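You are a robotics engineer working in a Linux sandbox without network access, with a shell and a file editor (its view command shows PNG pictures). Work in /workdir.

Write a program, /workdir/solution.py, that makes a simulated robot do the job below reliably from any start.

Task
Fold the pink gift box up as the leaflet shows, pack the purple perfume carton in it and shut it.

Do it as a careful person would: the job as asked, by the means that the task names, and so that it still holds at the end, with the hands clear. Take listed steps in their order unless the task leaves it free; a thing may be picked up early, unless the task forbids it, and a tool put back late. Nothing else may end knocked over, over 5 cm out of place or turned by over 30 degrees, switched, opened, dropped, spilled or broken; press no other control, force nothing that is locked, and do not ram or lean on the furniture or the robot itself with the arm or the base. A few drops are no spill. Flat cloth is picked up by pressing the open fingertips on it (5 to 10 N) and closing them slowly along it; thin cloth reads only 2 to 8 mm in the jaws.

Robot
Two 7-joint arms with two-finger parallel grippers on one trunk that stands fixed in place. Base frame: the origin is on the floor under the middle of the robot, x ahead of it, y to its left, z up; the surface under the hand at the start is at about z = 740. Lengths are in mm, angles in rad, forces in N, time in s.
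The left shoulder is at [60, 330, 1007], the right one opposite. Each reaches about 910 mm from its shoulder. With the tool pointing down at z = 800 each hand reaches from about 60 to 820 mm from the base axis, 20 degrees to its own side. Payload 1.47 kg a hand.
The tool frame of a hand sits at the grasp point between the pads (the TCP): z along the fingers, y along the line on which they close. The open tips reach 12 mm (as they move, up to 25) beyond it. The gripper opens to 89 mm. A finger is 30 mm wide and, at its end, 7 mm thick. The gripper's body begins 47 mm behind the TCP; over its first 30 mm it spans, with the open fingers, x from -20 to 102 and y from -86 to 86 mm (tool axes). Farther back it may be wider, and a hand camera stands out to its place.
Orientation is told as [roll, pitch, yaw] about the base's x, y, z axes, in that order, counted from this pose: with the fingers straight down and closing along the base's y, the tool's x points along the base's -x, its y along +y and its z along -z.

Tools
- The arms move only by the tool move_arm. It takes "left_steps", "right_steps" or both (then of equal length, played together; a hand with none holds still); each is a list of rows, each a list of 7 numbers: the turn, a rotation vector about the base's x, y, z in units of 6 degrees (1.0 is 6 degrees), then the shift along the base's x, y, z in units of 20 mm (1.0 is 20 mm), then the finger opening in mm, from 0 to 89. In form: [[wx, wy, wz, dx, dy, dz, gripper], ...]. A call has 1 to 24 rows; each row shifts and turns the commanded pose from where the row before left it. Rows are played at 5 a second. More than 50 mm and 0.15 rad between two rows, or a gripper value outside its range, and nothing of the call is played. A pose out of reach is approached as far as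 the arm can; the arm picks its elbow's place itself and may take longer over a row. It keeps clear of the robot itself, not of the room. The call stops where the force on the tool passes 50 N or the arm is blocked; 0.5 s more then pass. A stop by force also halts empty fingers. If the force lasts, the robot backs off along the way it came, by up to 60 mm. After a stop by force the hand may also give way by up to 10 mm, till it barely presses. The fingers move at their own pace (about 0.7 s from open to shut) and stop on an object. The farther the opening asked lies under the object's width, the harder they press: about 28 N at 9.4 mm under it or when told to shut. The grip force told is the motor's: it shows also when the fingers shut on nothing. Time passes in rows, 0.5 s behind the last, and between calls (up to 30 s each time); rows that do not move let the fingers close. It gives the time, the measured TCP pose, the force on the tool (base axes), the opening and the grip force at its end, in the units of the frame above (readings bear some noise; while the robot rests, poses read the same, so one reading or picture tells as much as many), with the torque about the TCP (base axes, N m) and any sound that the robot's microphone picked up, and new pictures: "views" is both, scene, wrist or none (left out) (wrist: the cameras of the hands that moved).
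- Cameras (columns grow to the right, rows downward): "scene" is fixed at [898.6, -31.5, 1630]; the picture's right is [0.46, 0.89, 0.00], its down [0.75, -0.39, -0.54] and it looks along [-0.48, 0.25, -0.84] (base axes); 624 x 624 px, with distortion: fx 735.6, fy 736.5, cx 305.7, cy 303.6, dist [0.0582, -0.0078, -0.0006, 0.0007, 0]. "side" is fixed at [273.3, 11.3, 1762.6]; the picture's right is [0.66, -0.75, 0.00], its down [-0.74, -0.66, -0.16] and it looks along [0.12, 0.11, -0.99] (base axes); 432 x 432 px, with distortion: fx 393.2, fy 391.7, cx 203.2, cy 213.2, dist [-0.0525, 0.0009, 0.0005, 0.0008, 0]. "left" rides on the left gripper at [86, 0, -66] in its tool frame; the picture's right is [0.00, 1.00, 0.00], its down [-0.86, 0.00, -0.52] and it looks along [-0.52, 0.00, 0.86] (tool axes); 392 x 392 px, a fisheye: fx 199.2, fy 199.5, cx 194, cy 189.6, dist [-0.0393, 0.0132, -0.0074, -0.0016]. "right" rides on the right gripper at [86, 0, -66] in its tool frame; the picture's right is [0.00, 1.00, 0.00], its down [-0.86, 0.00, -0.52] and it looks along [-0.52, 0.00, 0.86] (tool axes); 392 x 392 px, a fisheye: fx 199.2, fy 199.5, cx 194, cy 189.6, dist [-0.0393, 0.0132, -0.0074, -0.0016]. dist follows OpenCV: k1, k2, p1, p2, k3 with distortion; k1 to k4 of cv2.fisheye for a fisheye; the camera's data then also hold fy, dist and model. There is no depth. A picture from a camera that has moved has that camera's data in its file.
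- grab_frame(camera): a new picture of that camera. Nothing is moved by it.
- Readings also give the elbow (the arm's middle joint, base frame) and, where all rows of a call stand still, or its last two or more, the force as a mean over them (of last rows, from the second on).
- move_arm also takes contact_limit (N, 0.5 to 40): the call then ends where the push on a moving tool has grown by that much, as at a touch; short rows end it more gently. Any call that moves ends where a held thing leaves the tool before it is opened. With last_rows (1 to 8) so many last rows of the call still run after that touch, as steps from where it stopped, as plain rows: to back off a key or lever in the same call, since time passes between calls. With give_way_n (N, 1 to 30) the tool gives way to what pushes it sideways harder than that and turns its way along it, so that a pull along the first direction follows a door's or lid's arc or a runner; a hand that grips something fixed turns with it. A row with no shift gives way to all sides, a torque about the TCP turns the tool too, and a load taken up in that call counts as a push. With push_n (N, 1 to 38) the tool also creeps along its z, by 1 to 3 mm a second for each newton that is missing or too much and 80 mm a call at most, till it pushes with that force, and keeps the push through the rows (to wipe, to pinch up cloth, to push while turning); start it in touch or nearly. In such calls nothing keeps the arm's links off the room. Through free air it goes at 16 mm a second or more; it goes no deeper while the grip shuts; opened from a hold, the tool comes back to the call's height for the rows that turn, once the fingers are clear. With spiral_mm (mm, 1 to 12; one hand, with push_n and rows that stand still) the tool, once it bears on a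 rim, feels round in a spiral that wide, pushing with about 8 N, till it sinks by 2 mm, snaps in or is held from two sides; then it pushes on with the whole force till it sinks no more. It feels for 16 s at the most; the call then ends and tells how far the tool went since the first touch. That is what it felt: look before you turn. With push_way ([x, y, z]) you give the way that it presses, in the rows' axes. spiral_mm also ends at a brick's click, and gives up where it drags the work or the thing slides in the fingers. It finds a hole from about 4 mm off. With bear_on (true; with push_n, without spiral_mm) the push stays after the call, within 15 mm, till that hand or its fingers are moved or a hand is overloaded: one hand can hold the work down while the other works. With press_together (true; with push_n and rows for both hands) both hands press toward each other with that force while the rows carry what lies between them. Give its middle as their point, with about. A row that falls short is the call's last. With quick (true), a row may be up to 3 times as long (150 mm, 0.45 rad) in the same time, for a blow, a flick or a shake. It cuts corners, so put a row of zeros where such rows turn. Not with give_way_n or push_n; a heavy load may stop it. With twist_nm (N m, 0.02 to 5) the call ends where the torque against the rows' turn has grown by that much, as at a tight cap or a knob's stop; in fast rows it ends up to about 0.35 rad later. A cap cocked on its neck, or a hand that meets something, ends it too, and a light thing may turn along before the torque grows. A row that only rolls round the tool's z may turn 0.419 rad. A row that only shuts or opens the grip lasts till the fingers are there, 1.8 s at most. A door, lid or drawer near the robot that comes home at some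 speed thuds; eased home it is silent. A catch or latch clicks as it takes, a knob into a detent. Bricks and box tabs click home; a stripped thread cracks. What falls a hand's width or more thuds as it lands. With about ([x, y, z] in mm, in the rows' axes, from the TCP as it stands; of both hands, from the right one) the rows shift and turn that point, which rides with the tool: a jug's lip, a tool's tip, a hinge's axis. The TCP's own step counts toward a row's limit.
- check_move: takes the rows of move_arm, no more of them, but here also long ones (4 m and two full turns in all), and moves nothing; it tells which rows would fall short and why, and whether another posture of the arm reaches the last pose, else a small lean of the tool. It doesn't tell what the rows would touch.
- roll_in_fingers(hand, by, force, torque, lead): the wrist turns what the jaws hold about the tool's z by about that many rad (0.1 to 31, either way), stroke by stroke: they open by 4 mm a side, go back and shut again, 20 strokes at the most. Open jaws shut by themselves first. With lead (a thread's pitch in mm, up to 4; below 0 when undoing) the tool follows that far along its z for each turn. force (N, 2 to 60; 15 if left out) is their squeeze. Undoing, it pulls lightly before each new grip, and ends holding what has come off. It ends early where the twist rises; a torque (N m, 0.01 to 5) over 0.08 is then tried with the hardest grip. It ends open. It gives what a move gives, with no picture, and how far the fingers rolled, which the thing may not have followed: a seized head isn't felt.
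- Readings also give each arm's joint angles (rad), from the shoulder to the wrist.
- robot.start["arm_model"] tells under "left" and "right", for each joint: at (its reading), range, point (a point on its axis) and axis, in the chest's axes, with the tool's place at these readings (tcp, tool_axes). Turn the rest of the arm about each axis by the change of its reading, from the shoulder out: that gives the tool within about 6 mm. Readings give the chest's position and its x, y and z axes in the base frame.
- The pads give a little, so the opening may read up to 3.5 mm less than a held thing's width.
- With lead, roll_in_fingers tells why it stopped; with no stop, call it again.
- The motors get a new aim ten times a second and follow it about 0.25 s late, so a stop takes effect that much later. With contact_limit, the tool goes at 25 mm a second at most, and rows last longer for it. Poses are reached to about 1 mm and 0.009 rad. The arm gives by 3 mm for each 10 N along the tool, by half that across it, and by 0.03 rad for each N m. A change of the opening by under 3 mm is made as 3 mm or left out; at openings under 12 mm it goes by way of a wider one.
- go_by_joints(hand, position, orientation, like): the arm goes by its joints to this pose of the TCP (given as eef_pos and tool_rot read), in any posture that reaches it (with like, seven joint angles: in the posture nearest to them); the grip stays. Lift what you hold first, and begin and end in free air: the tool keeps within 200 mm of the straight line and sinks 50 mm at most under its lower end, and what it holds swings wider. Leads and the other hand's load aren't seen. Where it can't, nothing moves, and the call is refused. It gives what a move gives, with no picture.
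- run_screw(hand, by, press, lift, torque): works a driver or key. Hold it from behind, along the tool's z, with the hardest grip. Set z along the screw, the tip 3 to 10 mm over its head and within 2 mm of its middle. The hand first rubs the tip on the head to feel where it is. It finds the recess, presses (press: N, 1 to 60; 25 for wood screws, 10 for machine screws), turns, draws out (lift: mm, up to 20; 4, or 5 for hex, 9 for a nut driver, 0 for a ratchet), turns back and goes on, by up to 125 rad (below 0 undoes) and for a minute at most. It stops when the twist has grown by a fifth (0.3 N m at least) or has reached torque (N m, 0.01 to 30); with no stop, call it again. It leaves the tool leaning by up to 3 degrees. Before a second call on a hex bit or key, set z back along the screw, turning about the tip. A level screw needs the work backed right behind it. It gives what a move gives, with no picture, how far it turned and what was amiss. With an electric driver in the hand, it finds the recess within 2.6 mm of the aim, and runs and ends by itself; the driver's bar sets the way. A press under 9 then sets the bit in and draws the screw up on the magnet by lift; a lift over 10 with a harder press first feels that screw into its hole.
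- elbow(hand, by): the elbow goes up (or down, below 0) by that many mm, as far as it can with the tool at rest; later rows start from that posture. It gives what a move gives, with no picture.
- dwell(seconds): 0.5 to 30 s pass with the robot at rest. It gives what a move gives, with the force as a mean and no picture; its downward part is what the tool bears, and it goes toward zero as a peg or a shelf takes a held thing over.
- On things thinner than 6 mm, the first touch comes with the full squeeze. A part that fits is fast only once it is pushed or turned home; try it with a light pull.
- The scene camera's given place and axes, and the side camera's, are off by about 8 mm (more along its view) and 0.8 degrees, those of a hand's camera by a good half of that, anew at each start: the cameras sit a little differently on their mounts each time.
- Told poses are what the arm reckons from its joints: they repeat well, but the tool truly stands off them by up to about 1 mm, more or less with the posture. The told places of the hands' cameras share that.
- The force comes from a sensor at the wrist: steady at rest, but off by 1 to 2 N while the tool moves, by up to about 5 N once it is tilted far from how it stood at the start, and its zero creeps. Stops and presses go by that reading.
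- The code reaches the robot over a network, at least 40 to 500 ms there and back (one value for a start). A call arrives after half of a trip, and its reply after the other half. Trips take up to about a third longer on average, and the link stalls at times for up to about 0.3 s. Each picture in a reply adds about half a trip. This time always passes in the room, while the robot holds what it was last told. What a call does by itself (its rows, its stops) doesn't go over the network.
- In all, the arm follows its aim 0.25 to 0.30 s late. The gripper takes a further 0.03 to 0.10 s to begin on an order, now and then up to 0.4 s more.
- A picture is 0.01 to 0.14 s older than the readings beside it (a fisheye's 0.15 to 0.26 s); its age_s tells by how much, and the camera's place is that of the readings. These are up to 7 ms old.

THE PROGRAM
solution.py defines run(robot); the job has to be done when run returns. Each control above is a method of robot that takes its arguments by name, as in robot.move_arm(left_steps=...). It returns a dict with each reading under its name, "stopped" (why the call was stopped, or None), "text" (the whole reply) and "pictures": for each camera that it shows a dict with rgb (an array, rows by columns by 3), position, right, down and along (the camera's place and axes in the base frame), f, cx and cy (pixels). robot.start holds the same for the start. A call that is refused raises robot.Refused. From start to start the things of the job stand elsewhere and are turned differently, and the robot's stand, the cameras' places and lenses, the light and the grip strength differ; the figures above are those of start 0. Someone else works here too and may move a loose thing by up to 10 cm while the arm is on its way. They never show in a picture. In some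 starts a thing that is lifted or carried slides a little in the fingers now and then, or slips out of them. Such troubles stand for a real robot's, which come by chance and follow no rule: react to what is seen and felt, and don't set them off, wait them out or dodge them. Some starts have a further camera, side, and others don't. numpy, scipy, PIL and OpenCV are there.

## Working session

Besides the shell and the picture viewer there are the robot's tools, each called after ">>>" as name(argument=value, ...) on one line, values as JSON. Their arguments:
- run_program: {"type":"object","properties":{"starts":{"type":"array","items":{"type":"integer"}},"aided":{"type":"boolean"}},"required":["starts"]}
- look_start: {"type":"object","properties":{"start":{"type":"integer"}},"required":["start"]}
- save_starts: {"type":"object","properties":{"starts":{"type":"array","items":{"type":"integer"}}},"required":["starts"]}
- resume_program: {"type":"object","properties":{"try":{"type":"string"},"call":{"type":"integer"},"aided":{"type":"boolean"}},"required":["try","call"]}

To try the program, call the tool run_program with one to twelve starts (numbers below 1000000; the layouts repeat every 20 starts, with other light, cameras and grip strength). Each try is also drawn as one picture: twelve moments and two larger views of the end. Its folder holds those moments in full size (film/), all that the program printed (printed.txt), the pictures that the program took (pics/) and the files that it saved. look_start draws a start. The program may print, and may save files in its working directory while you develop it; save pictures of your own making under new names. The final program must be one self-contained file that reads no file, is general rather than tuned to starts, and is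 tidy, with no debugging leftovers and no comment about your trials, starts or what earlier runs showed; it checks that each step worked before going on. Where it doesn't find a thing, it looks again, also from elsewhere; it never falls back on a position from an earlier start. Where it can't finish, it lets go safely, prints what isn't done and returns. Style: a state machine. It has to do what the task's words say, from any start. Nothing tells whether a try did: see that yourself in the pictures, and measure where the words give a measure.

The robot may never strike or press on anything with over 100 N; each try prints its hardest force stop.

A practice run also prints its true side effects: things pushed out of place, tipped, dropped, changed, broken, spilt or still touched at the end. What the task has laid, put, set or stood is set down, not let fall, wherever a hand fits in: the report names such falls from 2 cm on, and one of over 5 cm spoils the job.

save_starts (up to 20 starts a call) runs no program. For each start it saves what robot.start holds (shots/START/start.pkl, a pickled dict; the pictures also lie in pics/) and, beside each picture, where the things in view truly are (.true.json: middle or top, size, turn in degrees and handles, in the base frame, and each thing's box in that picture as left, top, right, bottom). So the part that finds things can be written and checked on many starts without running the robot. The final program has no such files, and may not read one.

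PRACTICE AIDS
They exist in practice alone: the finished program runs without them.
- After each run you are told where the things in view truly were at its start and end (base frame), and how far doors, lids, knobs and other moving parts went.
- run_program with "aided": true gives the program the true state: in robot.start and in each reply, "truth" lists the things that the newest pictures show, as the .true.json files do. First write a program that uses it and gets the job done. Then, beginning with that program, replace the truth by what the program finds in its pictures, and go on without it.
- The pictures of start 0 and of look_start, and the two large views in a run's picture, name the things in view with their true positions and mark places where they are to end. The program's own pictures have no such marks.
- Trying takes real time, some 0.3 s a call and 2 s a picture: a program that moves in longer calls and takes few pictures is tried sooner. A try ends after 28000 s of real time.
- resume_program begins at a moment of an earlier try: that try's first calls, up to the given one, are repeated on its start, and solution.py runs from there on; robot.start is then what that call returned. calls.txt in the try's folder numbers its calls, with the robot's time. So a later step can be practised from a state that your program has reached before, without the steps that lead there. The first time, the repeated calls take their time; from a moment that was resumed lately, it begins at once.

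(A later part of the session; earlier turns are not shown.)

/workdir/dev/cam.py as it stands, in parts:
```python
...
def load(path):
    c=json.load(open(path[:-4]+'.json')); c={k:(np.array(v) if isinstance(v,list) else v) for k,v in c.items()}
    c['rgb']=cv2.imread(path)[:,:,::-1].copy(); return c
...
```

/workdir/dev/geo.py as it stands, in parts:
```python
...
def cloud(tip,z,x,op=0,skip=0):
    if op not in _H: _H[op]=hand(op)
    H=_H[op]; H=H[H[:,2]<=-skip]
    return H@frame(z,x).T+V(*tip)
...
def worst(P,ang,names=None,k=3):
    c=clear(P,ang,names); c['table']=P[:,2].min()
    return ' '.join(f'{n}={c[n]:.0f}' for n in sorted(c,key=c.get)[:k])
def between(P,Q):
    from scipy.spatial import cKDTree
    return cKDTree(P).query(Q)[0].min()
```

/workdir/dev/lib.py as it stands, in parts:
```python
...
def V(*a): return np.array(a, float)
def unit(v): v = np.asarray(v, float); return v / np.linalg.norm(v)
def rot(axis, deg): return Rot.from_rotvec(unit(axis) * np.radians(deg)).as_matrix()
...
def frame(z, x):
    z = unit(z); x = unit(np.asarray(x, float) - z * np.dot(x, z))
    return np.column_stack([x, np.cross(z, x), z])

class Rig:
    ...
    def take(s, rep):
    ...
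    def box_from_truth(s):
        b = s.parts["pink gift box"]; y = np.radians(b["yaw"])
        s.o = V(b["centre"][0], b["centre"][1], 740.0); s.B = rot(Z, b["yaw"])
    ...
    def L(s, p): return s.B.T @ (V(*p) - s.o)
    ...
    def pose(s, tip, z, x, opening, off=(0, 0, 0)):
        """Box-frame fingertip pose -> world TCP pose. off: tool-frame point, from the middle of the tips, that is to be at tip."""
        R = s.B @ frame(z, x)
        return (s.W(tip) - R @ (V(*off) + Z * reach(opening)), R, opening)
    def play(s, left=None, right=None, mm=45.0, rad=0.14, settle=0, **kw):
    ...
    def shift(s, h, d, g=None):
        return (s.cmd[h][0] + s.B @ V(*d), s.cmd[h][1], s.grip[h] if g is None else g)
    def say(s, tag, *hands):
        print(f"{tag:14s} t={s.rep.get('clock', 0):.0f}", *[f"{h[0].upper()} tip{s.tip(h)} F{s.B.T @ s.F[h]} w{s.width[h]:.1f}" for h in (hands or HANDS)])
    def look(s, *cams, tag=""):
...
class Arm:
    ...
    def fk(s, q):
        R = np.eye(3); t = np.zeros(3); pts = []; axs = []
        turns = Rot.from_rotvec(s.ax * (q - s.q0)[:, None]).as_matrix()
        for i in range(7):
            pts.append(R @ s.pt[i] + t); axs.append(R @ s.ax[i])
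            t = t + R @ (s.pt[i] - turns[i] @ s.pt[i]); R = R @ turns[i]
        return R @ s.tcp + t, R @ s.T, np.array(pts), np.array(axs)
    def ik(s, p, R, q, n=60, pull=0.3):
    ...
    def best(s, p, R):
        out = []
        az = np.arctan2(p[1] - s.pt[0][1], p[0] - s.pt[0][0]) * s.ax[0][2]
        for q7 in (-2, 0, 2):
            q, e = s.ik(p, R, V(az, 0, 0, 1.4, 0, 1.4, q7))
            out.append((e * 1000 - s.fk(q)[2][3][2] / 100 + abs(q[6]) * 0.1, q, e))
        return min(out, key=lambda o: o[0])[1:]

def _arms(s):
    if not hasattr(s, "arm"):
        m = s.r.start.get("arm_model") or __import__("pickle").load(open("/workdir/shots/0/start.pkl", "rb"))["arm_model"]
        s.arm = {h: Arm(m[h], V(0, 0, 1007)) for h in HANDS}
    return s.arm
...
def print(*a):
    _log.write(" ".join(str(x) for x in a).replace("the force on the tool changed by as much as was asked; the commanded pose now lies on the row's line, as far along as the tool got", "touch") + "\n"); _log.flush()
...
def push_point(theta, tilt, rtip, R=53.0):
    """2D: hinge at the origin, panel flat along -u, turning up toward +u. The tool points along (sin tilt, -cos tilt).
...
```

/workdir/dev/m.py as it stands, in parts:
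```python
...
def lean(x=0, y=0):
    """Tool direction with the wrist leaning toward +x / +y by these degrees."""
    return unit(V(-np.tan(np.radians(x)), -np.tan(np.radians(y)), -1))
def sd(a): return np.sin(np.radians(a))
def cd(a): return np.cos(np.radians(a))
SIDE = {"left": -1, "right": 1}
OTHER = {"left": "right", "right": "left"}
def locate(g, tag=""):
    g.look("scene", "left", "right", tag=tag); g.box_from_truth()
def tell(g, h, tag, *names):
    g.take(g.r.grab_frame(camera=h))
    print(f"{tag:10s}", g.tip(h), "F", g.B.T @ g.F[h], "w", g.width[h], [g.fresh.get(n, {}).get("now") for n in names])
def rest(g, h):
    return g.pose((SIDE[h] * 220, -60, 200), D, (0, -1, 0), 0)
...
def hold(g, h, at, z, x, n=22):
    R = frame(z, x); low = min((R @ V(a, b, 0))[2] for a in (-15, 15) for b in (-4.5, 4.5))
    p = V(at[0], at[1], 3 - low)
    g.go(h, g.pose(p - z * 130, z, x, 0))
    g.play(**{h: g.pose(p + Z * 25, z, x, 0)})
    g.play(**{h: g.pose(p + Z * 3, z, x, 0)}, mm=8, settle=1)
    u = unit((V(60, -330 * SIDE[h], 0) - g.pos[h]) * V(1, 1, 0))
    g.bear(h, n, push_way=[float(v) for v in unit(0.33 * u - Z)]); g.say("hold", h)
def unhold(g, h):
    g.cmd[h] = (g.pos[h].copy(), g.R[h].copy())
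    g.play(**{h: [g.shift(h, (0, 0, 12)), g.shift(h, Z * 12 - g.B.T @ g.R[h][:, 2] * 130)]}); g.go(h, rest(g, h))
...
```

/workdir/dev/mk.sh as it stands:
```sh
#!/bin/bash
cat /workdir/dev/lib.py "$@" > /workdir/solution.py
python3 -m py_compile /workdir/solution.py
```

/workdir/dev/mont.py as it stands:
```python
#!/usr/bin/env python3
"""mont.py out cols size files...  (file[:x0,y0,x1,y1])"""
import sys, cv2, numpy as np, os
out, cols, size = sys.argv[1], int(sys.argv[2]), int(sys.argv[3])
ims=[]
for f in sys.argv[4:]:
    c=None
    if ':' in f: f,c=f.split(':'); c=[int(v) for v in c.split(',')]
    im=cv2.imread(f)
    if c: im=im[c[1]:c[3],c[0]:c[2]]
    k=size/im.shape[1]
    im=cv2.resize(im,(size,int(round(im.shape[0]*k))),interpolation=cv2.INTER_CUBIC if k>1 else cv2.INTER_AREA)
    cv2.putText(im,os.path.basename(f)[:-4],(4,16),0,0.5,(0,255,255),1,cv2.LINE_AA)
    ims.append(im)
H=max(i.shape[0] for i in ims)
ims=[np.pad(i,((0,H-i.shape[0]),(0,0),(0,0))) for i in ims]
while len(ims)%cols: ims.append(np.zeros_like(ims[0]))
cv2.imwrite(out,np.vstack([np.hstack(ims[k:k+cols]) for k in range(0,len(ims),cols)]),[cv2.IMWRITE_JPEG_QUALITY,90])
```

View /tmp/a.jpg

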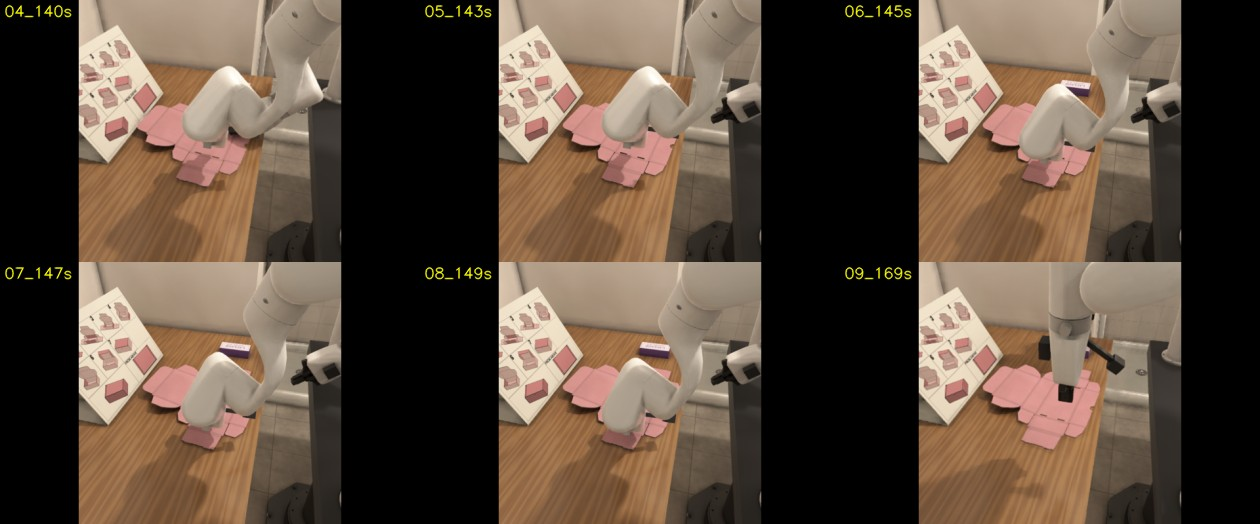

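```bash
cd /workdir; cat > dev/n.py <<'EOF'

TIP = np.array([(a, b, c) for a in (-15, 15) for b, c in ((-4.5, 0), (4.5, 0), (-10.5, -7), (10.5, -7))])
def touch(g, p, n, z, x):
    """Closed fingers just touching the plane through p with normal n, at p."""
    C = TIP @ frame(z, x).T; d = C @ n
    return g.pose(V(*p) - n * d.min(), z, x, 0)
def raise_lid(g):
    hold(g, "right", (10, -5), lean(30, -35), (1, 0, 0), 25)
    locate(g, "held")
    z = lean(-50, 0); x = (0, -1, 0)
    def P(a, r=115, gap=17): return g.pose((-100, 54 + r * cd(a) + gap * sd(a), 1.5 + r * sd(a) - gap * cd(a)), z, x, 0)
    g.go("left", g.pose((-190, 170, 120), z, x, 0))
    g.play(left=g.pose((-145, 172, 15), z, x, 0), settle=1); g.play(left=[g.pose((-140, 172, 6), z, x, 0), g.pose((-100, 172, 6), z, x, 0)], mm=10)
    last = 12
    for a in (40, 75, 115):
        g.play(left=[P(t) for t in np.linspace(last, a, 7)[1:]], settle=1); last = a
        tell(g, "left", f"back {a}", "back wall", "lid", "left lid wing")
    g.play(left=[P(t) for t in np.linspace(115, 45, 8)[1:]])
    g.play(left=g.shift("left", (-90, 0, 30))); unhold(g, "right")
def corner(g, a, op, back=0, cam=-1, gam=45):
    e = V(0, cd(a), sd(a)); z = X * cd(gam) - e * sd(gam)
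    return g.pose(V(-62, 54, 1.5) + e * 146 - z * back, z, cam * (X * sd(gam) + e * cd(gam)), op)
def deepen(g, top=160):
    a = g.parts["back wall"]["now"]
    g.go("left", corner(g, a, 60, 70)); g.play(left=corner(g, a, 60, 4), mm=20, settle=1)
    g.play(left=corner(g, a, 0), settle=4); g.say("pinch", "left"); print(g.rep["left_grasp_force"], g.q["left"] * 57.3)
    for b in (115, 140, top):
        g.play(left=[corner(g, t, 0) for t in np.linspace(a, b, 2 + int((b - a) / 7))[1:]], settle=2); a = b
        g.look("scene", "left", "right", tag=f"pinched {b}"); g.say("", "left"); print(g.q["left"] * 57.3)
    g.play(left=[corner(g, t, 0) for t in np.linspace(a, 85, 11)[1:]], settle=2); g.look("scene", "left", "right", tag="upright")
def front_wall(g, top=152):
    a = 85; tip_back = 28
    z = lean(0, -52)
    g.go("right", g.pose((40, -150, 40), z, (1, 0, 0), 0))
    g.play(left=[corner(g, b, 0) for b in np.linspace(a, a - tip_back, 7)[1:]], settle=2); g.look("scene", "right", "left", tag="tipped"); g.say("tipped")
    print({k: (g.L(v["centre"]), v.get("tilt")) for k, v in g.parts.items() if k in ("front wall", "pink gift box")})
    g.play(right=g.pose((40, -125, 9), z, (1, 0, 0), 0), settle=1); g.play(right=g.pose((40, -88, 6.5), z, (1, 0, 0), 0), mm=10)
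    g.play(left=[corner(g, b, 0) for b in np.linspace(a - tip_back, a - 12, 4)[1:]], settle=1)
    g.play(left=corner(g, a - 12, 50, 2), settle=3); g.play(left=corner(g, a - 12, 50, 75)); g.look("scene", "right", tag="laid")
    zz = lean(-25, 0); xx = (0, -1, 0)
    g.play(left=g.shift("left", (-30, -100, 20), 0)); g.go("left", g.pose((-70, -15, 150), zz, xx, 0)); g.play(left=g.pose((-18, 5, 34), zz, xx, 0), settle=1)
    g.play(left=g.pose((-18, 10, 6.5), zz, xx, 0), mm=4, settle=1)
    u = unit((V(60, 330, 0) - g.pos["left"]) * V(1, 1, 0))
    g.bear("left", 24, push_way=[float(v) for v in unit(0.33 * u - Z)]); g.say("hold"); g.look("scene", "right", tag="pressed"); g.box_from_truth()
    def P(theta, r=42):
        tilt = np.interp(theta, (30, 70), (52, 40))
        u, w = push_point(theta, tilt, np.interp(theta, (30, 70), (33, r))); return g.pose((40, -54 + u, 1.5 + w), lean(0, -tilt), (1, 0, 0), 0)
    last = 35
    for a in (70, 100, 130, top):
        g.play(right=[P(t) for t in np.linspace(last, a, 6)[1:]], settle=1); last = a
        tell(g, "right", f"front {a}", "front wall")
    g.play(right=[P(t) for t in np.linspace(top, 70, 6)[1:]] + [g.pose((60, -150, 90), lean(0, -40), (1, 0, 0), 0)]); g.go("right", rest(g, "right"))
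    unhold(g, "left")
EOF
cat > dev/r2.py <<'EOF'
def run(robot):
    g = Rig(robot); locate(g)
    raise_lid(g); locate(g, "back")
    if g.parts["back wall"]["now"] < 35: return
    deepen(g)
    front_wall(g); locate(g, "front")
EOF
cat > /tmp/s2.py <<'EOF'
import pickle,builtins,os
os.chdir('/tmp')
exec(open('/workdir/dev/lib.py').read()+open('/workdir/dev/m.py').read()+open('/workdir/dev/n.py').read()); print=builtins.print
st=pickle.load(open('/workdir/shots/0/start.pkl','rb'))
class Rb: start=st
g=Rig(Rb()); A=_arms(g)
print(A['left'].lim*57.3)
for o in ((465,60),(370,240),(520,-40)):
  g.o=V(*o,740); g.B=rot(Z,-90)
  for cam in(-1,1):
    q,e=A['left'].best(*corner(g,55,0,cam=cam)[:2])
    for a in range(55,161,15):
        q,e=A['left'].ik(*corner(g,a,0,cam=cam)[:2],q,n=30,pull=.1)
        if a in(55,115,160): print(o,cam,a,q*57.3,round(e,3),A['left'].fk(q)[2][[3,5,6],2]-740)
EOF
python3 /tmp/s2.py
```

```text
[[-175.  175.]
 [-116.  118.]
 [-175.  175.]
 [  -3.  181.]
 [-175.  175.]
 [ -95.  178.]
 [-175.  175.]]
(465, 60) -1 55 [-1.2 48.2  3.9 72.2 43.4 91.5 95.2] 0.0 [423.3 317.7 222. ]
(465, 60) -1 115 [  7.7  -8.8   5.9 150.7  87.3  38.9  19.8] 0.0 [564.5 342.6 245.5]
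(465, 60) -1 160 [  6.9  13.6   2.2 172.6 143.1  80.6 -79.8] 0.0 [539.4 190.6  93.6]
(465, 60) 1 55 [ -1.2  48.2   3.9  72.2  43.4  91.5 -84.8] 0.0 [423.3 317.6 221.9]
(465, 60) 1 115 [   7.9   -8.7    5.7  150.7   87.3   38.9 -160.2] 0.0 [564.5 342.5 245.4]
(465, 60) 1 160 [ -46.2  -60.   126.4  179.3  173.3   80.2 -173.3] 0.727 [386.7 173.6  78.9]
(370, 240) -1 55 [-18.7  34.2   2.4  93.8  33.3  95.8  78.4] 0.0 [479.7 329.8 222. ]
(370, 240) -1 115 [-27.7 -23.3  -3.3 162.5  55.7  64.5  12.6] 0.0 [556.8 348.2 245.5]
(370, 240) -1 160 [-52.6  14.5 -13.6 171.   68.7  77.2 -81.8] 0.0 [537.8 190.4  93.6]
(370, 240) 1 55 [ -18.7   34.2    2.4   93.8   33.3   95.8 -101.6] 0.0 [479.7 329.7 221.9]
(370, 240) 1 115 [ -20.5  -23.7  -10.3  162.8   53.8   62.2 -165.9] 0.0 [556.  347.  245.4]
(370, 240) 1 160 [ -10.2  -80.1 -140.5  172.8  -56.9   59.5 -173.3] 0.041 [277.1 129.6  93.5]
(520, -40) -1 55 [  4.4  71.8  15.2  33.2  36.7  95.3 113.5] 0.0 [310.2 300.6 222. ]
(520, -40) -1 115 [ 14.    6.4  13.6 133.8  94.   28.3  23. ] 0.0 [552.5 340.  245.5]
(520, -40) -1 160 [ 21.7  19.3   9.2 156.9 164.   71.3 -77.4] 0.0 [526.5 190.8  93.6]
(520, -40) 1 55 [  4.4  71.8  15.   33.3  36.9  95.3 -66.6] 0.0 [310.5 300.6 221.9]
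(520, -40) 1 115 [  14.2    6.4   13.3  133.8   94.    28.3 -157.1] 0.0 [552.4 339.9 245.4]
(520, -40) 1 160 [ 134.2   80.9  -59.6  159.6  173.3   69.1 -173.3] 0.484 [287.5 144.6  78. ]
```

```bash
cd /workdir; sed -i 's/cam=-1, gam=45/cam=-1, gam=40/; s/def deepen(g, top=160)/def deepen(g, top=158)/' dev/n.py; dev/mk.sh dev/m.py dev/n.py dev/r2.py
```

```text
(no output)
```

>>> resume_program(try="023_start3", call=55, aided=true)

```text
start 3: the program ran to its end; ended at 235 s after 85 calls; force stops 0; side effects: none; picture: runs/028_start3/film.png
truly, at the start (base frame, mm): pink gift box middle [475.0, 142.0, 741.0], turned -97.0 degrees; purple perfume carton middle [557.0, -112.0, 758.0], turned 21.0 degrees; pink gift box inside top [479.0, 142.0, 743.0], turned -97.0 degrees; pink gift box right inner wall middle [452.0, -36.0, 741.0], turned to 0.0 degrees (shut 90.0, open 0.0); pink gift box right wall top middle [456.0, -7.0, 741.0], turned to 0.0 degrees (shut 90.0, open 0.0); pink gift box right back ear middle [539.0, 19.0, 741.0], turned to 0.0 degrees (shut 90.0, open 0.0); pink gift box right outer wall middle [460.0, 23.0, 741.0], turned to -0.0 degrees (shut 90.0, open 0.0); pink gift box right lid wing middle [622.0, 21.0, 741.0], turned to 0.0 degrees (shut 90.0, open 0.0); pink gift box right front ear middle [382.0, 40.0, 741.0], turned to -0.0 degrees (shut 90.0, open 0.0); pink gift box left front ear middle [411.0, 265.0, 741.0], turned to -0.0 degrees (shut 90.0, open 0.0); pink gift box front wall middle [396.0, 152.0, 741.0], turned to 0.0 degrees (shut 90.0, open 0.0); pink gift box left outer wall middle [491.0, 261.0, 741.0], turned to -0.0 degrees (shut 90.0, open 0.0); pink gift box back wall middle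 [555.0, 132.0, 741.0], turned to -0.0 degrees (shut 90.0, open 0.0); pink gift box left wall top middle [494.0, 291.0, 741.0], turned to 0.0 degrees (shut 90.0, open 0.0); pink gift box left inner wall middle [498.0, 320.0, 741.0], turned to 0.0 degrees (shut 90.0, open 0.0); pink gift box lid middle [633.0, 122.0, 741.0], turned to -0.0 degrees (shut 90.0, open 0.0)
truly, at the end (base frame, mm): pink gift box middle [462.0, 55.0, 741.0], turned -88.0 degrees; purple perfume carton middle [466.0, -264.0, 758.0], turned 0.0 degrees; pink gift box inside top [466.0, 55.0, 743.0], turned -88.0 degrees; pink gift box left lid wing middle [534.0, 159.0, 845.0], turned to 4.7 degrees (shut 90.0, open 0.0); pink gift box right lid wing middle [544.0, -43.0, 845.0], turned to 0.1 degrees (shut 90.0, open 0.0); pink gift box left front ear middle [394.0, 166.0, 765.0], turned to -7.6 degrees (shut 90.0, open 0.0); pink gift box right front ear middle [403.0, -61.0, 765.0], turned to -7.6 degrees (shut 90.0, open 0.0); pink gift box left inner wall middle [455.0, 234.0, 742.0], turned to -0.0 degrees (shut 90.0, open 0.0); pink gift box right inner wall middle [469.0, -124.0, 742.0], turned to 0.0 degrees (shut 90.0, open 0.0); pink gift box left wall top middle [456.0, 205.0, 742.0], turned to 0.0 degrees (shut 90.0, open 0.0); pink gift box right wall top middle [468.0, -95.0, 742.0], turned to 0.0 degrees (shut 90.0, open 0.0); pink gift box left outer wall middle [457.0, 175.0, 742.0], turned to 0.0 degrees (shut 90.0, open 0.0); pink gift box right outer wall middle [467.0, -65.0, 742.0], turned to 0.1 degrees (shut 90.0, open 0.0); pink gift box left back ear middle [519.0, 171.0, 765.0], turned to -2.8 degrees (shut 90.0, open 0.0); pink gift box right back ear middle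 [529.0, -56.0, 765.0], turned to -2.8 degrees (shut 90.0, open 0.0); pink gift box tuck flap middle [553.0, 59.0, 918.0], turned to 0.1 degrees (shut 90.0, open 0.0)
truly, parts that move: pink gift box right inner wall turns from 90 (shut) to 0 (open) degrees: 0 at the start, 0 to 0 on the way, 0 at the end; pink gift box right wall top turns from 90 (shut) to 0 (open) degrees: 0 at the start, 0 to 0 on the way, 0 at the end; pink gift box right back ear turns from 90 (shut) to 0 (open) degrees: 0 at the start, -2.8 to 0.4 on the way, -2.8 at the end; pink gift box right outer wall turns from 90 (shut) to 0 (open) degrees: -0 at the start, -0 to 1 on the way, 0.1 at the end; pink gift box right lid wing turns from 90 (shut) to 0 (open) degrees: 0 at the start, 0 to 0.1 on the way, 0.1 at the end; pink gift box right front ear turns from 90 (shut) to 0 (open) degrees: -0 at the start, -22 to -0 on the way, -7.6 at the end; pink gift box left front ear turns from 90 (shut) to 0 (open) degrees: -0 at the start, -22 to 0.6 on the way, -7.6 at the end; pink gift box front wall turns from 90 (shut) to 0 (open) degrees: 0 at the start, 0 to 144.9 on the way, 75.4 at the end
```

```bash
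cd /workdir; dev/lg
```

```text
/workdir/runs/028_start3/
  >  FW=1 LOW=1 ROW=1 box (array([465.,  60.,   1.]), -89.0, 0)
hold           t=124 R tip[11.6 -5.4  8.6] F[ 0.7 -1.2 27. ] w0.0
  > held BW=10 FW=1 LOW=1 ROW=1 box (array([0., 0., 1.]), -89.0, 0)
back 40    [-98.7 153.   61.6] F [-0.7  2.7 -2.1] w 0.0 [39.2, 7.4, 13.5]
back 75    [-100.3  100.   108. ] F [-0.5  2.9 -2.1] w 0.0 [69.6, 8.1, 14.5]
back 115   [-99.8  20.6 113.6] F [-1.   2.5 -0.2] w 0.0 [108.9, 7.6, 12.9]
  > back BW=50 LLW=8 lid=1 ROW=0 box (array([ 3. , -1.1,  1. ]), -90.0, 0)
pinch          t=168 L tip[-61.5 148.6 112.7] F[ 0.4  1.3 -0.5] w3.1
25.4 [ 2.1 54.5 -4.1 65.8 53.  98.1 96.7]
  > pinched 115 BW=107 FW=1 LLW=4 lid=8 TF=0 box (array([-1., -6.,  2.]), -90.0, 0)
               t=0 L tip[-62.1  -8.3 136.1] F[0.  0.3 4.8] w3.1
[ 11.3  -7.1  -1.  150.5  89.   44.7  14.5]
  > pinched 140 BW=137 FW=1 LBE=-3 LLW=2 lid=4 TF=-1 box (array([0., 0., 2.]), -90.0, 0)
               t=0 L tip[-62.2 -57.4  95.4] F[-1.   0.6  5.4] w3.1
[ 11.6  -7.   -0.3 165.9 124.   52.2 -38.7]
  > pinched 158 BW=144 FW=1 LBE=-14 LFE=0 LLW=4 LOW=1 lid=21 TF=-6 box (array([0., 0., 2.]), -90.0, 1)
               t=0 L tip[-62.1 -78.6  57.9] F[-0.9  4.1  6.7] w5.2
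[  8.5  12.9  -3.1 170.2 134.   79.2 -75.2]
  > upright BW=82 FW=1 LBE=-3 LFE=1 LLW=2 LOW=1 lid=3 TF=-1 box (array([ 3., -4.,  1.]), -89.0, 0)
  > tipped BW=67 FW=1 LBE=-3 LFE=1 LLW=2 LOW=1 lid=5 box (array([-1., -5., 17.]), -91.0, 16)
tipped         t=0 L tip[-62.5 131.9 120.3] F[ 0.3  1.1 -0.2] w2.9 R tip[  39.6 -149.8   40. ] F[ 0.5 -0.1  0. ] w0.0
{'pink gift box': (array([-1., -5., 17.]), 16), 'front wall': (array([ -2., -82.,  39.]), None)}
  > laid BW=75 FW=1 LBE=-3 LFE=1 LLW=5 LOW=1 lid=6 RBE=-3 box (array([ 1., -4., 14.]), -90.0, 14)
hold           t=204 L tip[-16.8  10.1   3.1] F[ 1.2 -2.3 26.3] w0.0 R tip[ 40.2 -88.7   5.7] F[-0.2 -0.7 -4.8] w0.0
  > pressed BW=74 FW=34 LBE=-3 LFE=1 LLW=5 LOW=1 lid=6 RBE=-3 box (array([ 3., -1.,  1.]), -88.0, 0)
front 70   [ 40.6 -77.3  38.1] F [ 0.8 -3.  -1.5] w 0.0 [66.0]
front 100  [ 40.1 -51.2  43.1] F [ 0.7 -4.  -1.9] w 0.0 [99.3]
front 130  [ 39.5 -29.7  36. ] F [ 0.4 -4.6 -0.6] w 0.0 [127.6]
front 152  [ 39.3 -19.6  26.9] F [  3.4 -11.   10. ] w 0.0 [144.9]
  > front LBE=-3 LFE=-8 LLW=5 RBE=-3 RFE=-8 box (array([-1., -1.,  1.]), -88.0, 0)
```

```bash
cd /workdir; tail -3 runs/028_start3/calls.txt; ls runs/028_start3/pics/*.png | tail -4; python3 dev/mont.py /tmp/a.jpg 3 420 $(ls runs/028_start3/pics/*.png | tail -3)
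```

```text
138 234.2 s grab_frame
139 234.4 s grab_frame
140 234.5 s grab_frame
runs/028_start3/pics/158_right.png
runs/028_start3/pics/167_scene.png
runs/028_start3/pics/168_left.png
runs/028_start3/pics/169_right.png
```

View /tmp/a.jpg

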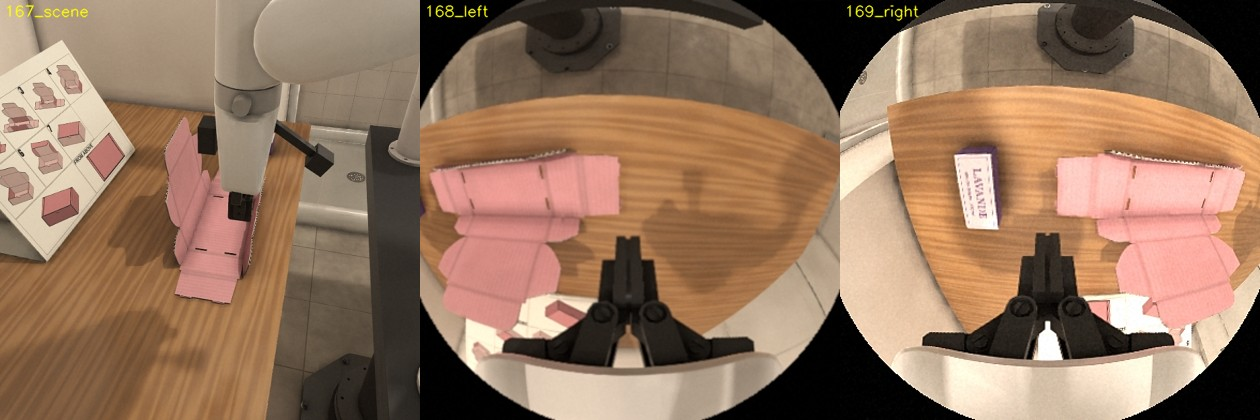

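```bash
cd /workdir; cat >> dev/n.py <<'EOF'
def ear_pose(s, t, phi, wall=75, r=33, v=16, gap=0):
    up = V(0, t * cd(wall), sd(wall)); inw = V(0, -t * sd(wall), cd(wall))
    e = X * s * cd(phi) + inw * sd(phi); n = X * s * sd(phi) - inw * cd(phi)
    z = lean(s * np.interp(phi, (0, 90), (45, 35)), t * np.interp(phi, (0, 60, 150), (12, 5, -12))); x = V(0, -1, 0)
    C = TIP @ frame(z, x).T
    p = V(s * 90, t * 54, 1.5) + up * v + e * r + n * (1.5 + gap - (C @ n).min())
    return p, z, x
def fold_ears(g, h, top=160):
    s = SIDE[h]
    for t in (-1, 1):
        P = lambda phi, **k: g.pose(*ear_pose(s, t, phi, **k), 0)
        p, z, x = ear_pose(s, t, 0, gap=10)
        g.go(h, g.pose(p - z * 90, z, x, 0)); g.play(**{h: P(0, gap=10)}, mm=25)
        last = 0
        for a in (45, 90, 130, top):
            g.play(**{h: [P(b) for b in np.linspace(last, a, 5)[1:]]}, settle=1); last = a
            tell(g, h, f"ear {a}", h + (" front ear" if t < 0 else " back ear"), "front wall" if t < 0 else "back wall")
        g.play(**{h: [P(b) for b in (140, 120, 100, 80)] + [g.pose(ear_pose(s, t, 80)[0] + V(s * 60, 0, 55), *ear_pose(s, t, 80)[1:], 0)]})
    g.go(h, rest(g, h))
def hold_in(g, h, n=22):
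    s = SIDE[h]; hold(g, h, (s * 12, -3), lean(s * 15, 0), (0, -1, 0), n)
EOF
cat > dev/r2.py <<'EOF'
def run(robot):
    g = Rig(robot); locate(g)
    for h in ("right", "left"):
        hold_in(g, OTHER[h]); fold_ears(g, h); unhold(g, OTHER[h]); locate(g, "ears")
EOF
cat > /tmp/s1.py <<'EOF'
exec(open('/workdir/dev/geo.py').read())
src=open('/workdir/dev/n.py').read(); exec(src[:src.index('def touch')]); exec(src[src.index('def ear_pose'):src.index('def fold_ears')])
H=cloud((-12,-3,4.5),lean(-15,0),(0,-1,0),skip=10)
print(worst(H,{'front':75,'back':75,'Lfrontear':85,'Lbackear':85},k=5))
for t in(-1,1):
  for phi in(0,20,45,90,130,160):
    A={'front':75,'back':75,'lid':5,'Rfrontear':85 if t>0 else phi,'Rbackear':phi if t>0 else 0}
    P=cloud(*ear_pose(1,t,phi)); print(t,phi,ear_pose(1,t,phi)[0],worst(P,A,k=4),round(between(P,H)))
EOF
python3 /tmp/s1.py; dev/mk.sh dev/m.py dev/n.py dev/r2.py
```

```text
base=9 table=12 front=13 Lfrontear=14 Lbackear=15
-1 0 [123.  -75.9  12.2] Rfrontear=-1 table=7 RA=9 RB=15 125
-1 20 [127.2 -63.7  15.5] Rfrontear=-0 RA=10 table=11 RB=13 123
-1 45 [124.3 -46.2  20.1] Rfrontear=-0 RA=14 table=16 RB=18 114
-1 90 [ 96.2 -26.3  25.5] Rfrontear=0 front=18 RA=20 base=21 79
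-1 130 [ 78.1 -26.2  25.5] Rfrontear=0 front=17 base=18 RA=21 60
-1 160 [ 64.  -34.1  23.4] Rfrontear=0 front=9 base=16 table=19 44
1 0 [123.   75.9  12.2] Rbackear=-1 table=7 RA=9 Rwing=9 127
1 20 [127.2  63.7  15.5] Rbackear=-0 Rwing=9 RA=10 table=11 125
1 45 [124.3  46.2  20.1] Rbackear=-0 Rwing=4 RA=14 table=16 115
1 90 [96.2 26.3 25.5] Rbackear=0 Rwing=14 back=18 Rfrontear=19 79
1 130 [78.1 26.2 25.5] Rbackear=0 back=17 Rfrontear=18 base=18 60
1 160 [64.  34.1 23.4] Rbackear=0 back=9 front=14 Rfrontear=15 44
```

>>> resume_program(try="028_start3", call=137, aided=true)

```text
start 3: the program ran to its end; ended at 358 s after 75 calls; force stops 0; side effects: none; picture: runs/029_start3/film.png
truly, at the start (base frame, mm): pink gift box middle [475.0, 142.0, 741.0], turned -97.0 degrees; purple perfume carton middle [557.0, -112.0, 758.0], turned 21.0 degrees; pink gift box inside top [479.0, 142.0, 743.0], turned -97.0 degrees; pink gift box right inner wall middle [452.0, -36.0, 741.0], turned to 0.0 degrees (shut 90.0, open 0.0); pink gift box right wall top middle [456.0, -7.0, 741.0], turned to 0.0 degrees (shut 90.0, open 0.0); pink gift box right back ear middle [539.0, 19.0, 741.0], turned to 0.0 degrees (shut 90.0, open 0.0); pink gift box right outer wall middle [460.0, 23.0, 741.0], turned to -0.0 degrees (shut 90.0, open 0.0); pink gift box right lid wing middle [622.0, 21.0, 741.0], turned to 0.0 degrees (shut 90.0, open 0.0); pink gift box right front ear middle [382.0, 40.0, 741.0], turned to -0.0 degrees (shut 90.0, open 0.0); pink gift box left front ear middle [411.0, 265.0, 741.0], turned to -0.0 degrees (shut 90.0, open 0.0); pink gift box front wall middle [396.0, 152.0, 741.0], turned to 0.0 degrees (shut 90.0, open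 0.0); pink gift box left outer wall middle [491.0, 261.0, 741.0], turned to -0.0 degrees (shut 90.0, open 0.0); pink gift box back wall middle [555.0, 132.0, 741.0], turned to -0.0 degrees (shut 90.0, open 0.0); pink gift box left wall top middle [494.0, 291.0, 741.0], turned to 0.0 degrees (shut 90.0, open 0.0); pink gift box left inner wall middle [498.0, 320.0, 741.0], turned to 0.0 degrees (shut 90.0, open 0.0); pink gift box lid middle [633.0, 122.0, 741.0], turned to -0.0 degrees (shut 90.0, open 0.0)
truly, at the end (base frame, mm): pink gift box middle [462.0, 49.0, 741.0], turned -85.0 degrees; purple perfume carton middle [466.0, -264.0, 758.0], turned 0.0 degrees; pink gift box inside top [466.0, 50.0, 743.0], turned -85.0 degrees; pink gift box left lid wing middle [540.0, 157.0, 843.0], turned to 4.7 degrees (shut 90.0, open 0.0); pink gift box right front ear middle [427.0, -48.0, 774.0], turned to 79.3 degrees (shut 90.0, open 0.0); pink gift box right lid wing middle [558.0, -45.0, 842.0], turned to 0.1 degrees (shut 90.0, open 0.0); pink gift box left front ear middle [411.0, 142.0, 774.0], turned to 74.0 degrees (shut 90.0, open 0.0); pink gift box left inner wall middle [448.0, 228.0, 742.0], turned to -0.0 degrees (shut 90.0, open 0.0); pink gift box right inner wall middle [476.0, -129.0, 742.0], turned to -0.0 degrees (shut 90.0, open 0.0); pink gift box right wall top middle [474.0, -100.0, 742.0], turned to 0.0 degrees (shut 90.0, open 0.0); pink gift box left wall top middle [450.0, 199.0, 742.0], turned to 0.0 degrees (shut 90.0, open 0.0); pink gift box right back ear middle [511.0, -41.0, 773.0], turned to 79.7 degrees (shut 90.0, open 0.0); pink gift box right outer wall middle [472.0, -70.0, 742.0], turned to 0.1 degrees (shut 90.0, open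 0.0); pink gift box left back ear middle [496.0, 147.0, 773.0], turned to 77.9 degrees (shut 90.0, open 0.0); pink gift box left outer wall middle [453.0, 169.0, 742.0], turned to 0.1 degrees (shut 90.0, open 0.0); pink gift box tuck flap middle [570.0, 58.0, 914.0], turned to 0.1 degrees (shut 90.0, open 0.0)
truly, parts that move: pink gift box right inner wall turns from 90 (shut) to 0 (open) degrees: 0 at the start, 0 to 0 on the way, -0 at the end; pink gift box right wall top turns from 90 (shut) to 0 (open) degrees: 0 at the start, 0 to 0 on the way, 0 at the end; pink gift box right back ear turns from 90 (shut) to 0 (open) degrees: 0 at the start, -2.8 to 154.2 on the way, 79.7 at the end; pink gift box right outer wall turns from 90 (shut) to 0 (open) degrees: -0 at the start, -0 to 1 on the way, 0.1 at the end; pink gift box right lid wing turns from 90 (shut) to 0 (open) degrees: 0 at the start, 0 to 0.1 on the way, 0.1 at the end; pink gift box right front ear turns from 90 (shut) to 0 (open) degrees: -0 at the start, -22 to 153.5 on the way, 79.3 at the end; pink gift box left front ear turns from 90 (shut) to 0 (open) degrees: -0 at the start, -22 to 144.6 on the way, 74 at the end; pink gift box front wall turns from 90 (shut) to 0 (open) degrees: 0 at the start, 0 to 144.9 on the way, 66 at the end
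```

```bash
cd /workdir; dev/lg; d=$(ls -d runs/*/ | tail -1); tail -1 $d/calls.txt; python3 dev/mont.py /tmp/a.jpg 3 420 $(ls $d/pics/*.png | tail -3)
```

```text
/workdir/runs/029_start3/
  >  LBE=-3 LFE=-8 LLW=5 RBE=-3 RFE=-8 box (array([462.,  55.,   1.]), -88.0, 0)
hold           t=241 L tip[-12.   -4.1   2.7] F[-1.3 -3.6 24.1] w0.0
ear 45     [125.4 -46.1  19.6] F [ 0.8 -0.5 -0.7] w 0.0 [41.8, 75.6]
ear 90     [ 96.6 -26.5  26. ] F [ 1.5  0.3 -0.4] w 0.0 [91.8, 75.3]
ear 130    [ 77.4 -26.8  25.3] F [1.4 1.  0.6] w 0.0 [130.8, 72.6]
ear 160    [ 64.2 -33.5  23.6] F [ 1.   0.8 -0.4] w 0.0 [153.4, 67.4]
ear 45     [124.1  46.1  20.2] F [ 1.1  0.9 -0.4] w 0.0 [43.4, 77.5]
ear 90     [96.6 26.4 25.3] F [ 1.2  0.2 -0.4] w 0.0 [91.2, 76.4]
ear 130    [77.6 25.6 25.3] F [ 1.4  0.1 -0.1] w 0.0 [128.1, 74.4]
ear 160    [64.7 34.6 23.3] F [ 0.4 -0.6  0.2] w 0.0 [154.1, 67.9]
  > ears LBE=-3 LFE=-8 LLW=5 RBE=80 RFE=80 box (array([-1., -1.,  1.]), -88.0, 0)
hold           t=304 R tip[12.4 -3.1  2.5] F[ 2.5 -3.3 25.8] w0.0
   OFF left 7.6 0.015 left joints allow a turn about the tool's z of: [4.887, -1.222]
   OFF left 6.8 0.01 left joints allow a turn about the tool's z of: [5.061, -0.873]
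ear 45     [-117.8  -45.    18.6] F [-0.6  0.6 -0.8] w 0.0 [44.7, 72.7]
ear 90     [-96.2 -26.4  25.3] F [-0.9  0.8 -0.7] w 0.0 [80.6, 71.7]
ear 130    [-78.4 -25.5  26. ] F [-1.2  1.1 -0.2] w 0.0 [107.4, 71.1]
ear 160    [-64.  -34.7  23.6] F [-0.9  1.7 -0.1] w 0.0 [144.5, 66.1]
ear 45     [-125.2   46.8   20. ] F [-0.7  1.9 -0.9] w 0.0 [35.4, 75.3]
ear 90     [-96.2  25.8  25. ] F [-0.8  1.9 -0.9] w 0.0 [82.8, 76.5]
ear 130    [-78.   25.7  26.2] F [-1.5  0.7 -0.4] w 0.0 [118.7, 75.3]
ear 160    [-63.3  34.6  23.2] F [-1.3  0.4 -0.2] w 0.0 [151.1, 68.7]
  > ears LBE=78 LFE=74 LLW=5 RBE=80 RFE=79 box (array([7. , 0.8, 1. ]), -85.0, 0)
212 357.5 s grab_frame
```

View /tmp/a.jpg

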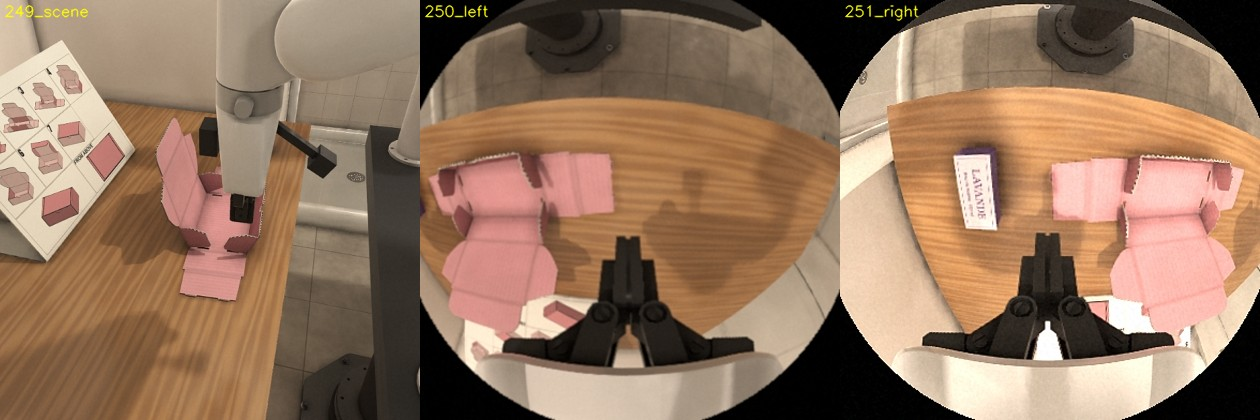

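```bash
cd /workdir; cat > dev/e11.py <<'EOF'
def run(robot):
    g = Rig(robot); locate(g); h = "left"
    zero = [[0, 0, 0, 0, 0, 0, 0]]
    p, z, x = ear_pose(-1, -1, 0, gap=10); goal = g.pose(p - z * 90, z, x, 0)
    print("q0", g.q[h] * 57.3)
    g.go(h, goal); print("after go", g.pos[h] - goal[0], g.q[h] * 57.3, g.rep["clock"]); print(g.rep["text"][-900:])
    for i in range(3):
        g.take(robot.move_arm(left_steps=zero * 2)); print("zero", g.pos[h] - goal[0], g.q[h] * 57.3, g.rep["clock"])
    p0 = g.pos[h].copy()
    g.take(robot.move_arm(left_steps=[[0, 0, 0, 0, 0, 2.4, 0]] * 3)); print("fast up", g.pos[h] - p0)
    g.take(robot.move_arm(left_steps=zero * 2)); print("zero", g.pos[h] - p0)
    g.take(robot.move_arm(left_steps=[[0, 0, 0, 0, 0, -2.4, 0]] * 3)); print("fast down", g.pos[h] - p0)
    g.take(robot.move_arm(left_steps=zero * 2)); print("zero", g.pos[h] - p0)
    g.cmd[h] = (g.pos[h].copy(), g.R[h].copy()); g.go(h, rest(g, h)); print("rest", g.pos[h] - rest(g, h)[0])
    g.take(robot.move_arm(left_steps=zero * 2)); print("zero", g.pos[h] - rest(g, h)[0])
    # against the table: does a standing error survive the next call?
    g.cmd[h] = (g.pos[h].copy(), g.R[h].copy())
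    g.play(left=g.pose((-260, -20, 10), D, (0, -1, 0), 0), settle=2); p0 = g.pos[h].copy()
    g.take(robot.move_arm(left_steps=[[0, 0, 0, 0, 0, -0.14, 0]] * 5 + zero * 2)); print("press", g.pos[h] - p0, g.F[h])
    for i in range(3):
        g.take(robot.move_arm(left_steps=zero * 2)); print("zero", g.pos[h] - p0, g.F[h])
    g.take(robot.move_arm(left_steps=[[0, 0, 0, 0, 0, 0.14, 0]] * 5 + zero * 2)); print("back", g.pos[h] - p0, g.F[h])
EOF
dev/mk.sh dev/m.py dev/n.py dev/e11.py
```

```text
(no output)
```

>>> resume_program(try="029_start3", call=209, aided=true)

```text
start 3: the program ran to its end; ended at 401 s after 23 calls; force stops 0; side effects: none; picture: runs/030_start3/film.png
truly, at the start (base frame, mm): pink gift box middle [475.0, 142.0, 741.0], turned -97.0 degrees; purple perfume carton middle [557.0, -112.0, 758.0], turned 21.0 degrees; pink gift box inside top [479.0, 142.0, 743.0], turned -97.0 degrees; pink gift box right inner wall middle [452.0, -36.0, 741.0], turned to 0.0 degrees (shut 90.0, open 0.0); pink gift box right wall top middle [456.0, -7.0, 741.0], turned to 0.0 degrees (shut 90.0, open 0.0); pink gift box right back ear middle [539.0, 19.0, 741.0], turned to 0.0 degrees (shut 90.0, open 0.0); pink gift box right outer wall middle [460.0, 23.0, 741.0], turned to -0.0 degrees (shut 90.0, open 0.0); pink gift box right lid wing middle [622.0, 21.0, 741.0], turned to 0.0 degrees (shut 90.0, open 0.0); pink gift box right front ear middle [382.0, 40.0, 741.0], turned to -0.0 degrees (shut 90.0, open 0.0); pink gift box left front ear middle [411.0, 265.0, 741.0], turned to -0.0 degrees (shut 90.0, open 0.0); pink gift box front wall middle [396.0, 152.0, 741.0], turned to 0.0 degrees (shut 90.0, open 0.0);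 pink gift box left outer wall middle [491.0, 261.0, 741.0], turned to -0.0 degrees (shut 90.0, open 0.0); pink gift box back wall middle [555.0, 132.0, 741.0], turned to -0.0 degrees (shut 90.0, open 0.0); pink gift box left wall top middle [494.0, 291.0, 741.0], turned to 0.0 degrees (shut 90.0, open 0.0); pink gift box left inner wall middle [498.0, 320.0, 741.0], turned to 0.0 degrees (shut 90.0, open 0.0); pink gift box lid middle [633.0, 122.0, 741.0], turned to -0.0 degrees (shut 90.0, open 0.0)
truly, at the end (base frame, mm): pink gift box middle [462.0, 49.0, 741.0], turned -85.0 degrees; purple perfume carton middle [466.0, -264.0, 758.0], turned 0.0 degrees; pink gift box inside top [466.0, 50.0, 743.0], turned -85.0 degrees; pink gift box left inner wall middle [448.0, 228.0, 742.0], turned to -0.0 degrees (shut 90.0, open 0.0); pink gift box left wall top middle [450.0, 199.0, 742.0], turned to 0.0 degrees (shut 90.0, open 0.0); pink gift box left outer wall middle [453.0, 169.0, 742.0], turned to 0.1 degrees (shut 90.0, open 0.0); pink gift box left front ear middle [411.0, 142.0, 774.0], turned to 74.0 degrees (shut 90.0, open 0.0); pink gift box left back ear middle [496.0, 147.0, 773.0], turned to 77.9 degrees (shut 90.0, open 0.0); pink gift box left lid wing middle [540.0, 157.0, 843.0], turned to 4.7 degrees (shut 90.0, open 0.0); pink gift box right front ear middle [427.0, -48.0, 774.0], turned to 79.3 degrees (shut 90.0, open 0.0); pink gift box right lid wing middle [558.0, -45.0, 842.0], turned to 0.1 degrees (shut 90.0, open 0.0); pink gift box right inner wall middle [476.0, -129.0, 742.0], turned to -0.0 degrees (shut 90.0, open 0.0); pink gift box right wall top middle [474.0, -100.0, 742.0], turned to 0.0 degrees (shut 90.0, open 0.0); pink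 gift box right back ear middle [511.0, -41.0, 773.0], turned to 79.7 degrees (shut 90.0, open 0.0); pink gift box right outer wall middle [472.0, -70.0, 742.0], turned to 0.1 degrees (shut 90.0, open 0.0); pink gift box front wall middle [398.0, 44.0, 765.0], turned to 66.0 degrees (shut 90.0, open 0.0)
truly, parts that move: pink gift box right inner wall turns from 90 (shut) to 0 (open) degrees: 0 at the start, 0 to 0 on the way, -0 at the end; pink gift box right wall top turns from 90 (shut) to 0 (open) degrees: 0 at the start, 0 to 0 on the way, 0 at the end; pink gift box right back ear turns from 90 (shut) to 0 (open) degrees: 0 at the start, -2.8 to 154.2 on the way, 79.7 at the end; pink gift box right outer wall turns from 90 (shut) to 0 (open) degrees: -0 at the start, -0 to 0.1 on the way, 0.1 at the end; pink gift box right lid wing turns from 90 (shut) to 0 (open) degrees: 0 at the start, 0 to 0.1 on the way, 0.1 at the end; pink gift box right front ear turns from 90 (shut) to 0 (open) degrees: -0 at the start, -7.6 to 153.5 on the way, 79.3 at the end; pink gift box left front ear turns from 90 (shut) to 0 (open) degrees: -0 at the start, -10.3 to 144.6 on the way, 74 at the end; pink gift box front wall turns from 90 (shut) to 0 (open) degrees: 0 at the start, 0 to 75.6 on the way, 66 at the end
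```

```bash
cd /workdir; dev/lg
```

```text
/workdir/runs/030_start3/
  >  LBE=78 LFE=74 LLW=5 RBE=80 RFE=79 box (array([462.,  49.,   1.]), -85.0, 0)
q0 [   7.5  -25.9    1.8  142.3    1.1   63.6 -169.1]
after go [-2.   0.8  1.1] [-27.5 -19.8  19.3 168.2  73.5  54.4 121. ] 370.6
clock: 370.6
left_eef_pos: [340.1, 243.1, 830.7]
left_tool_rot: [-0.787, -0.105, 0.194]
left_ft_force: [1.4, 0.6, -0.5]
left_moment: [-0.1, 0.14, -0.15]
left_grip_width: 0.0
left_grasp_force: 22.6
left_joint angles: [-0.48, -0.346, 0.337, 2.936, 1.283, 0.949, 2.112]
left_elbow: [21.0, 290.0, 1298.9]
right_eef_pos: [409.9, -165.3, 964.7]
right_tool_rot: [0.0, 0.005, 0.033]
right_ft_force: [0.2, -0.1, -0.5]
right_moment: [0.02, 0.03, 0.02]
right_grip_width: 0.0
right_grasp_force: 21.0
right_joint angles: [-0.005, -0.293, 0.41, 2.323, 0.133, 1.096, -2.847]
right_elbow: [21.0, -308.8, 1300.8]
left joints allow a turn about the tool's z of: [5.236, -0.873]
chest position: [-0.1, 0.1, 1006.8]
chest axes: [[1.0, 0.0, 0.0], [0.0, 1.0, 0.0], [0.0, 0.0, 1.0]]
zero [-1.8  0.9  1.2] [-27.5 -19.8  19.3 168.2  73.4  54.4 120.9] 371.6
zero [-1.9  0.9  1.2] [-27.5 -19.8  19.3 168.2  73.4  54.4 120.9] 372.7
zero [-1.9  0.9  1.2] [-27.5 -19.8  19.3 168.2  73.4  54.4 120.9] 373.7
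fast up [  0.1  -0.4 144.3]
zero [  0.1  -0.4 144. ]
fast down [ 0.1  0.  -0.1]
zero [ 0.3 -0.1  0.1]
rest [-1.5  0.3 -1.3]
zero [-2.   0.3 -1.4]
press [  0.3  -0.4 -11.1] [-3.2  0.1  8.8]
zero [  0.3  -0.4 -11.1] [-3.1  0.1  8.8]
zero [  0.3  -0.4 -11.1] [-3.2  0.1  8.8]
zero [  0.3  -0.4 -11.1] [-3.3  0.1  8.8]
back [ 0.6 -0.4 -0.2] [ 0.3 -0.4  0.5]
```

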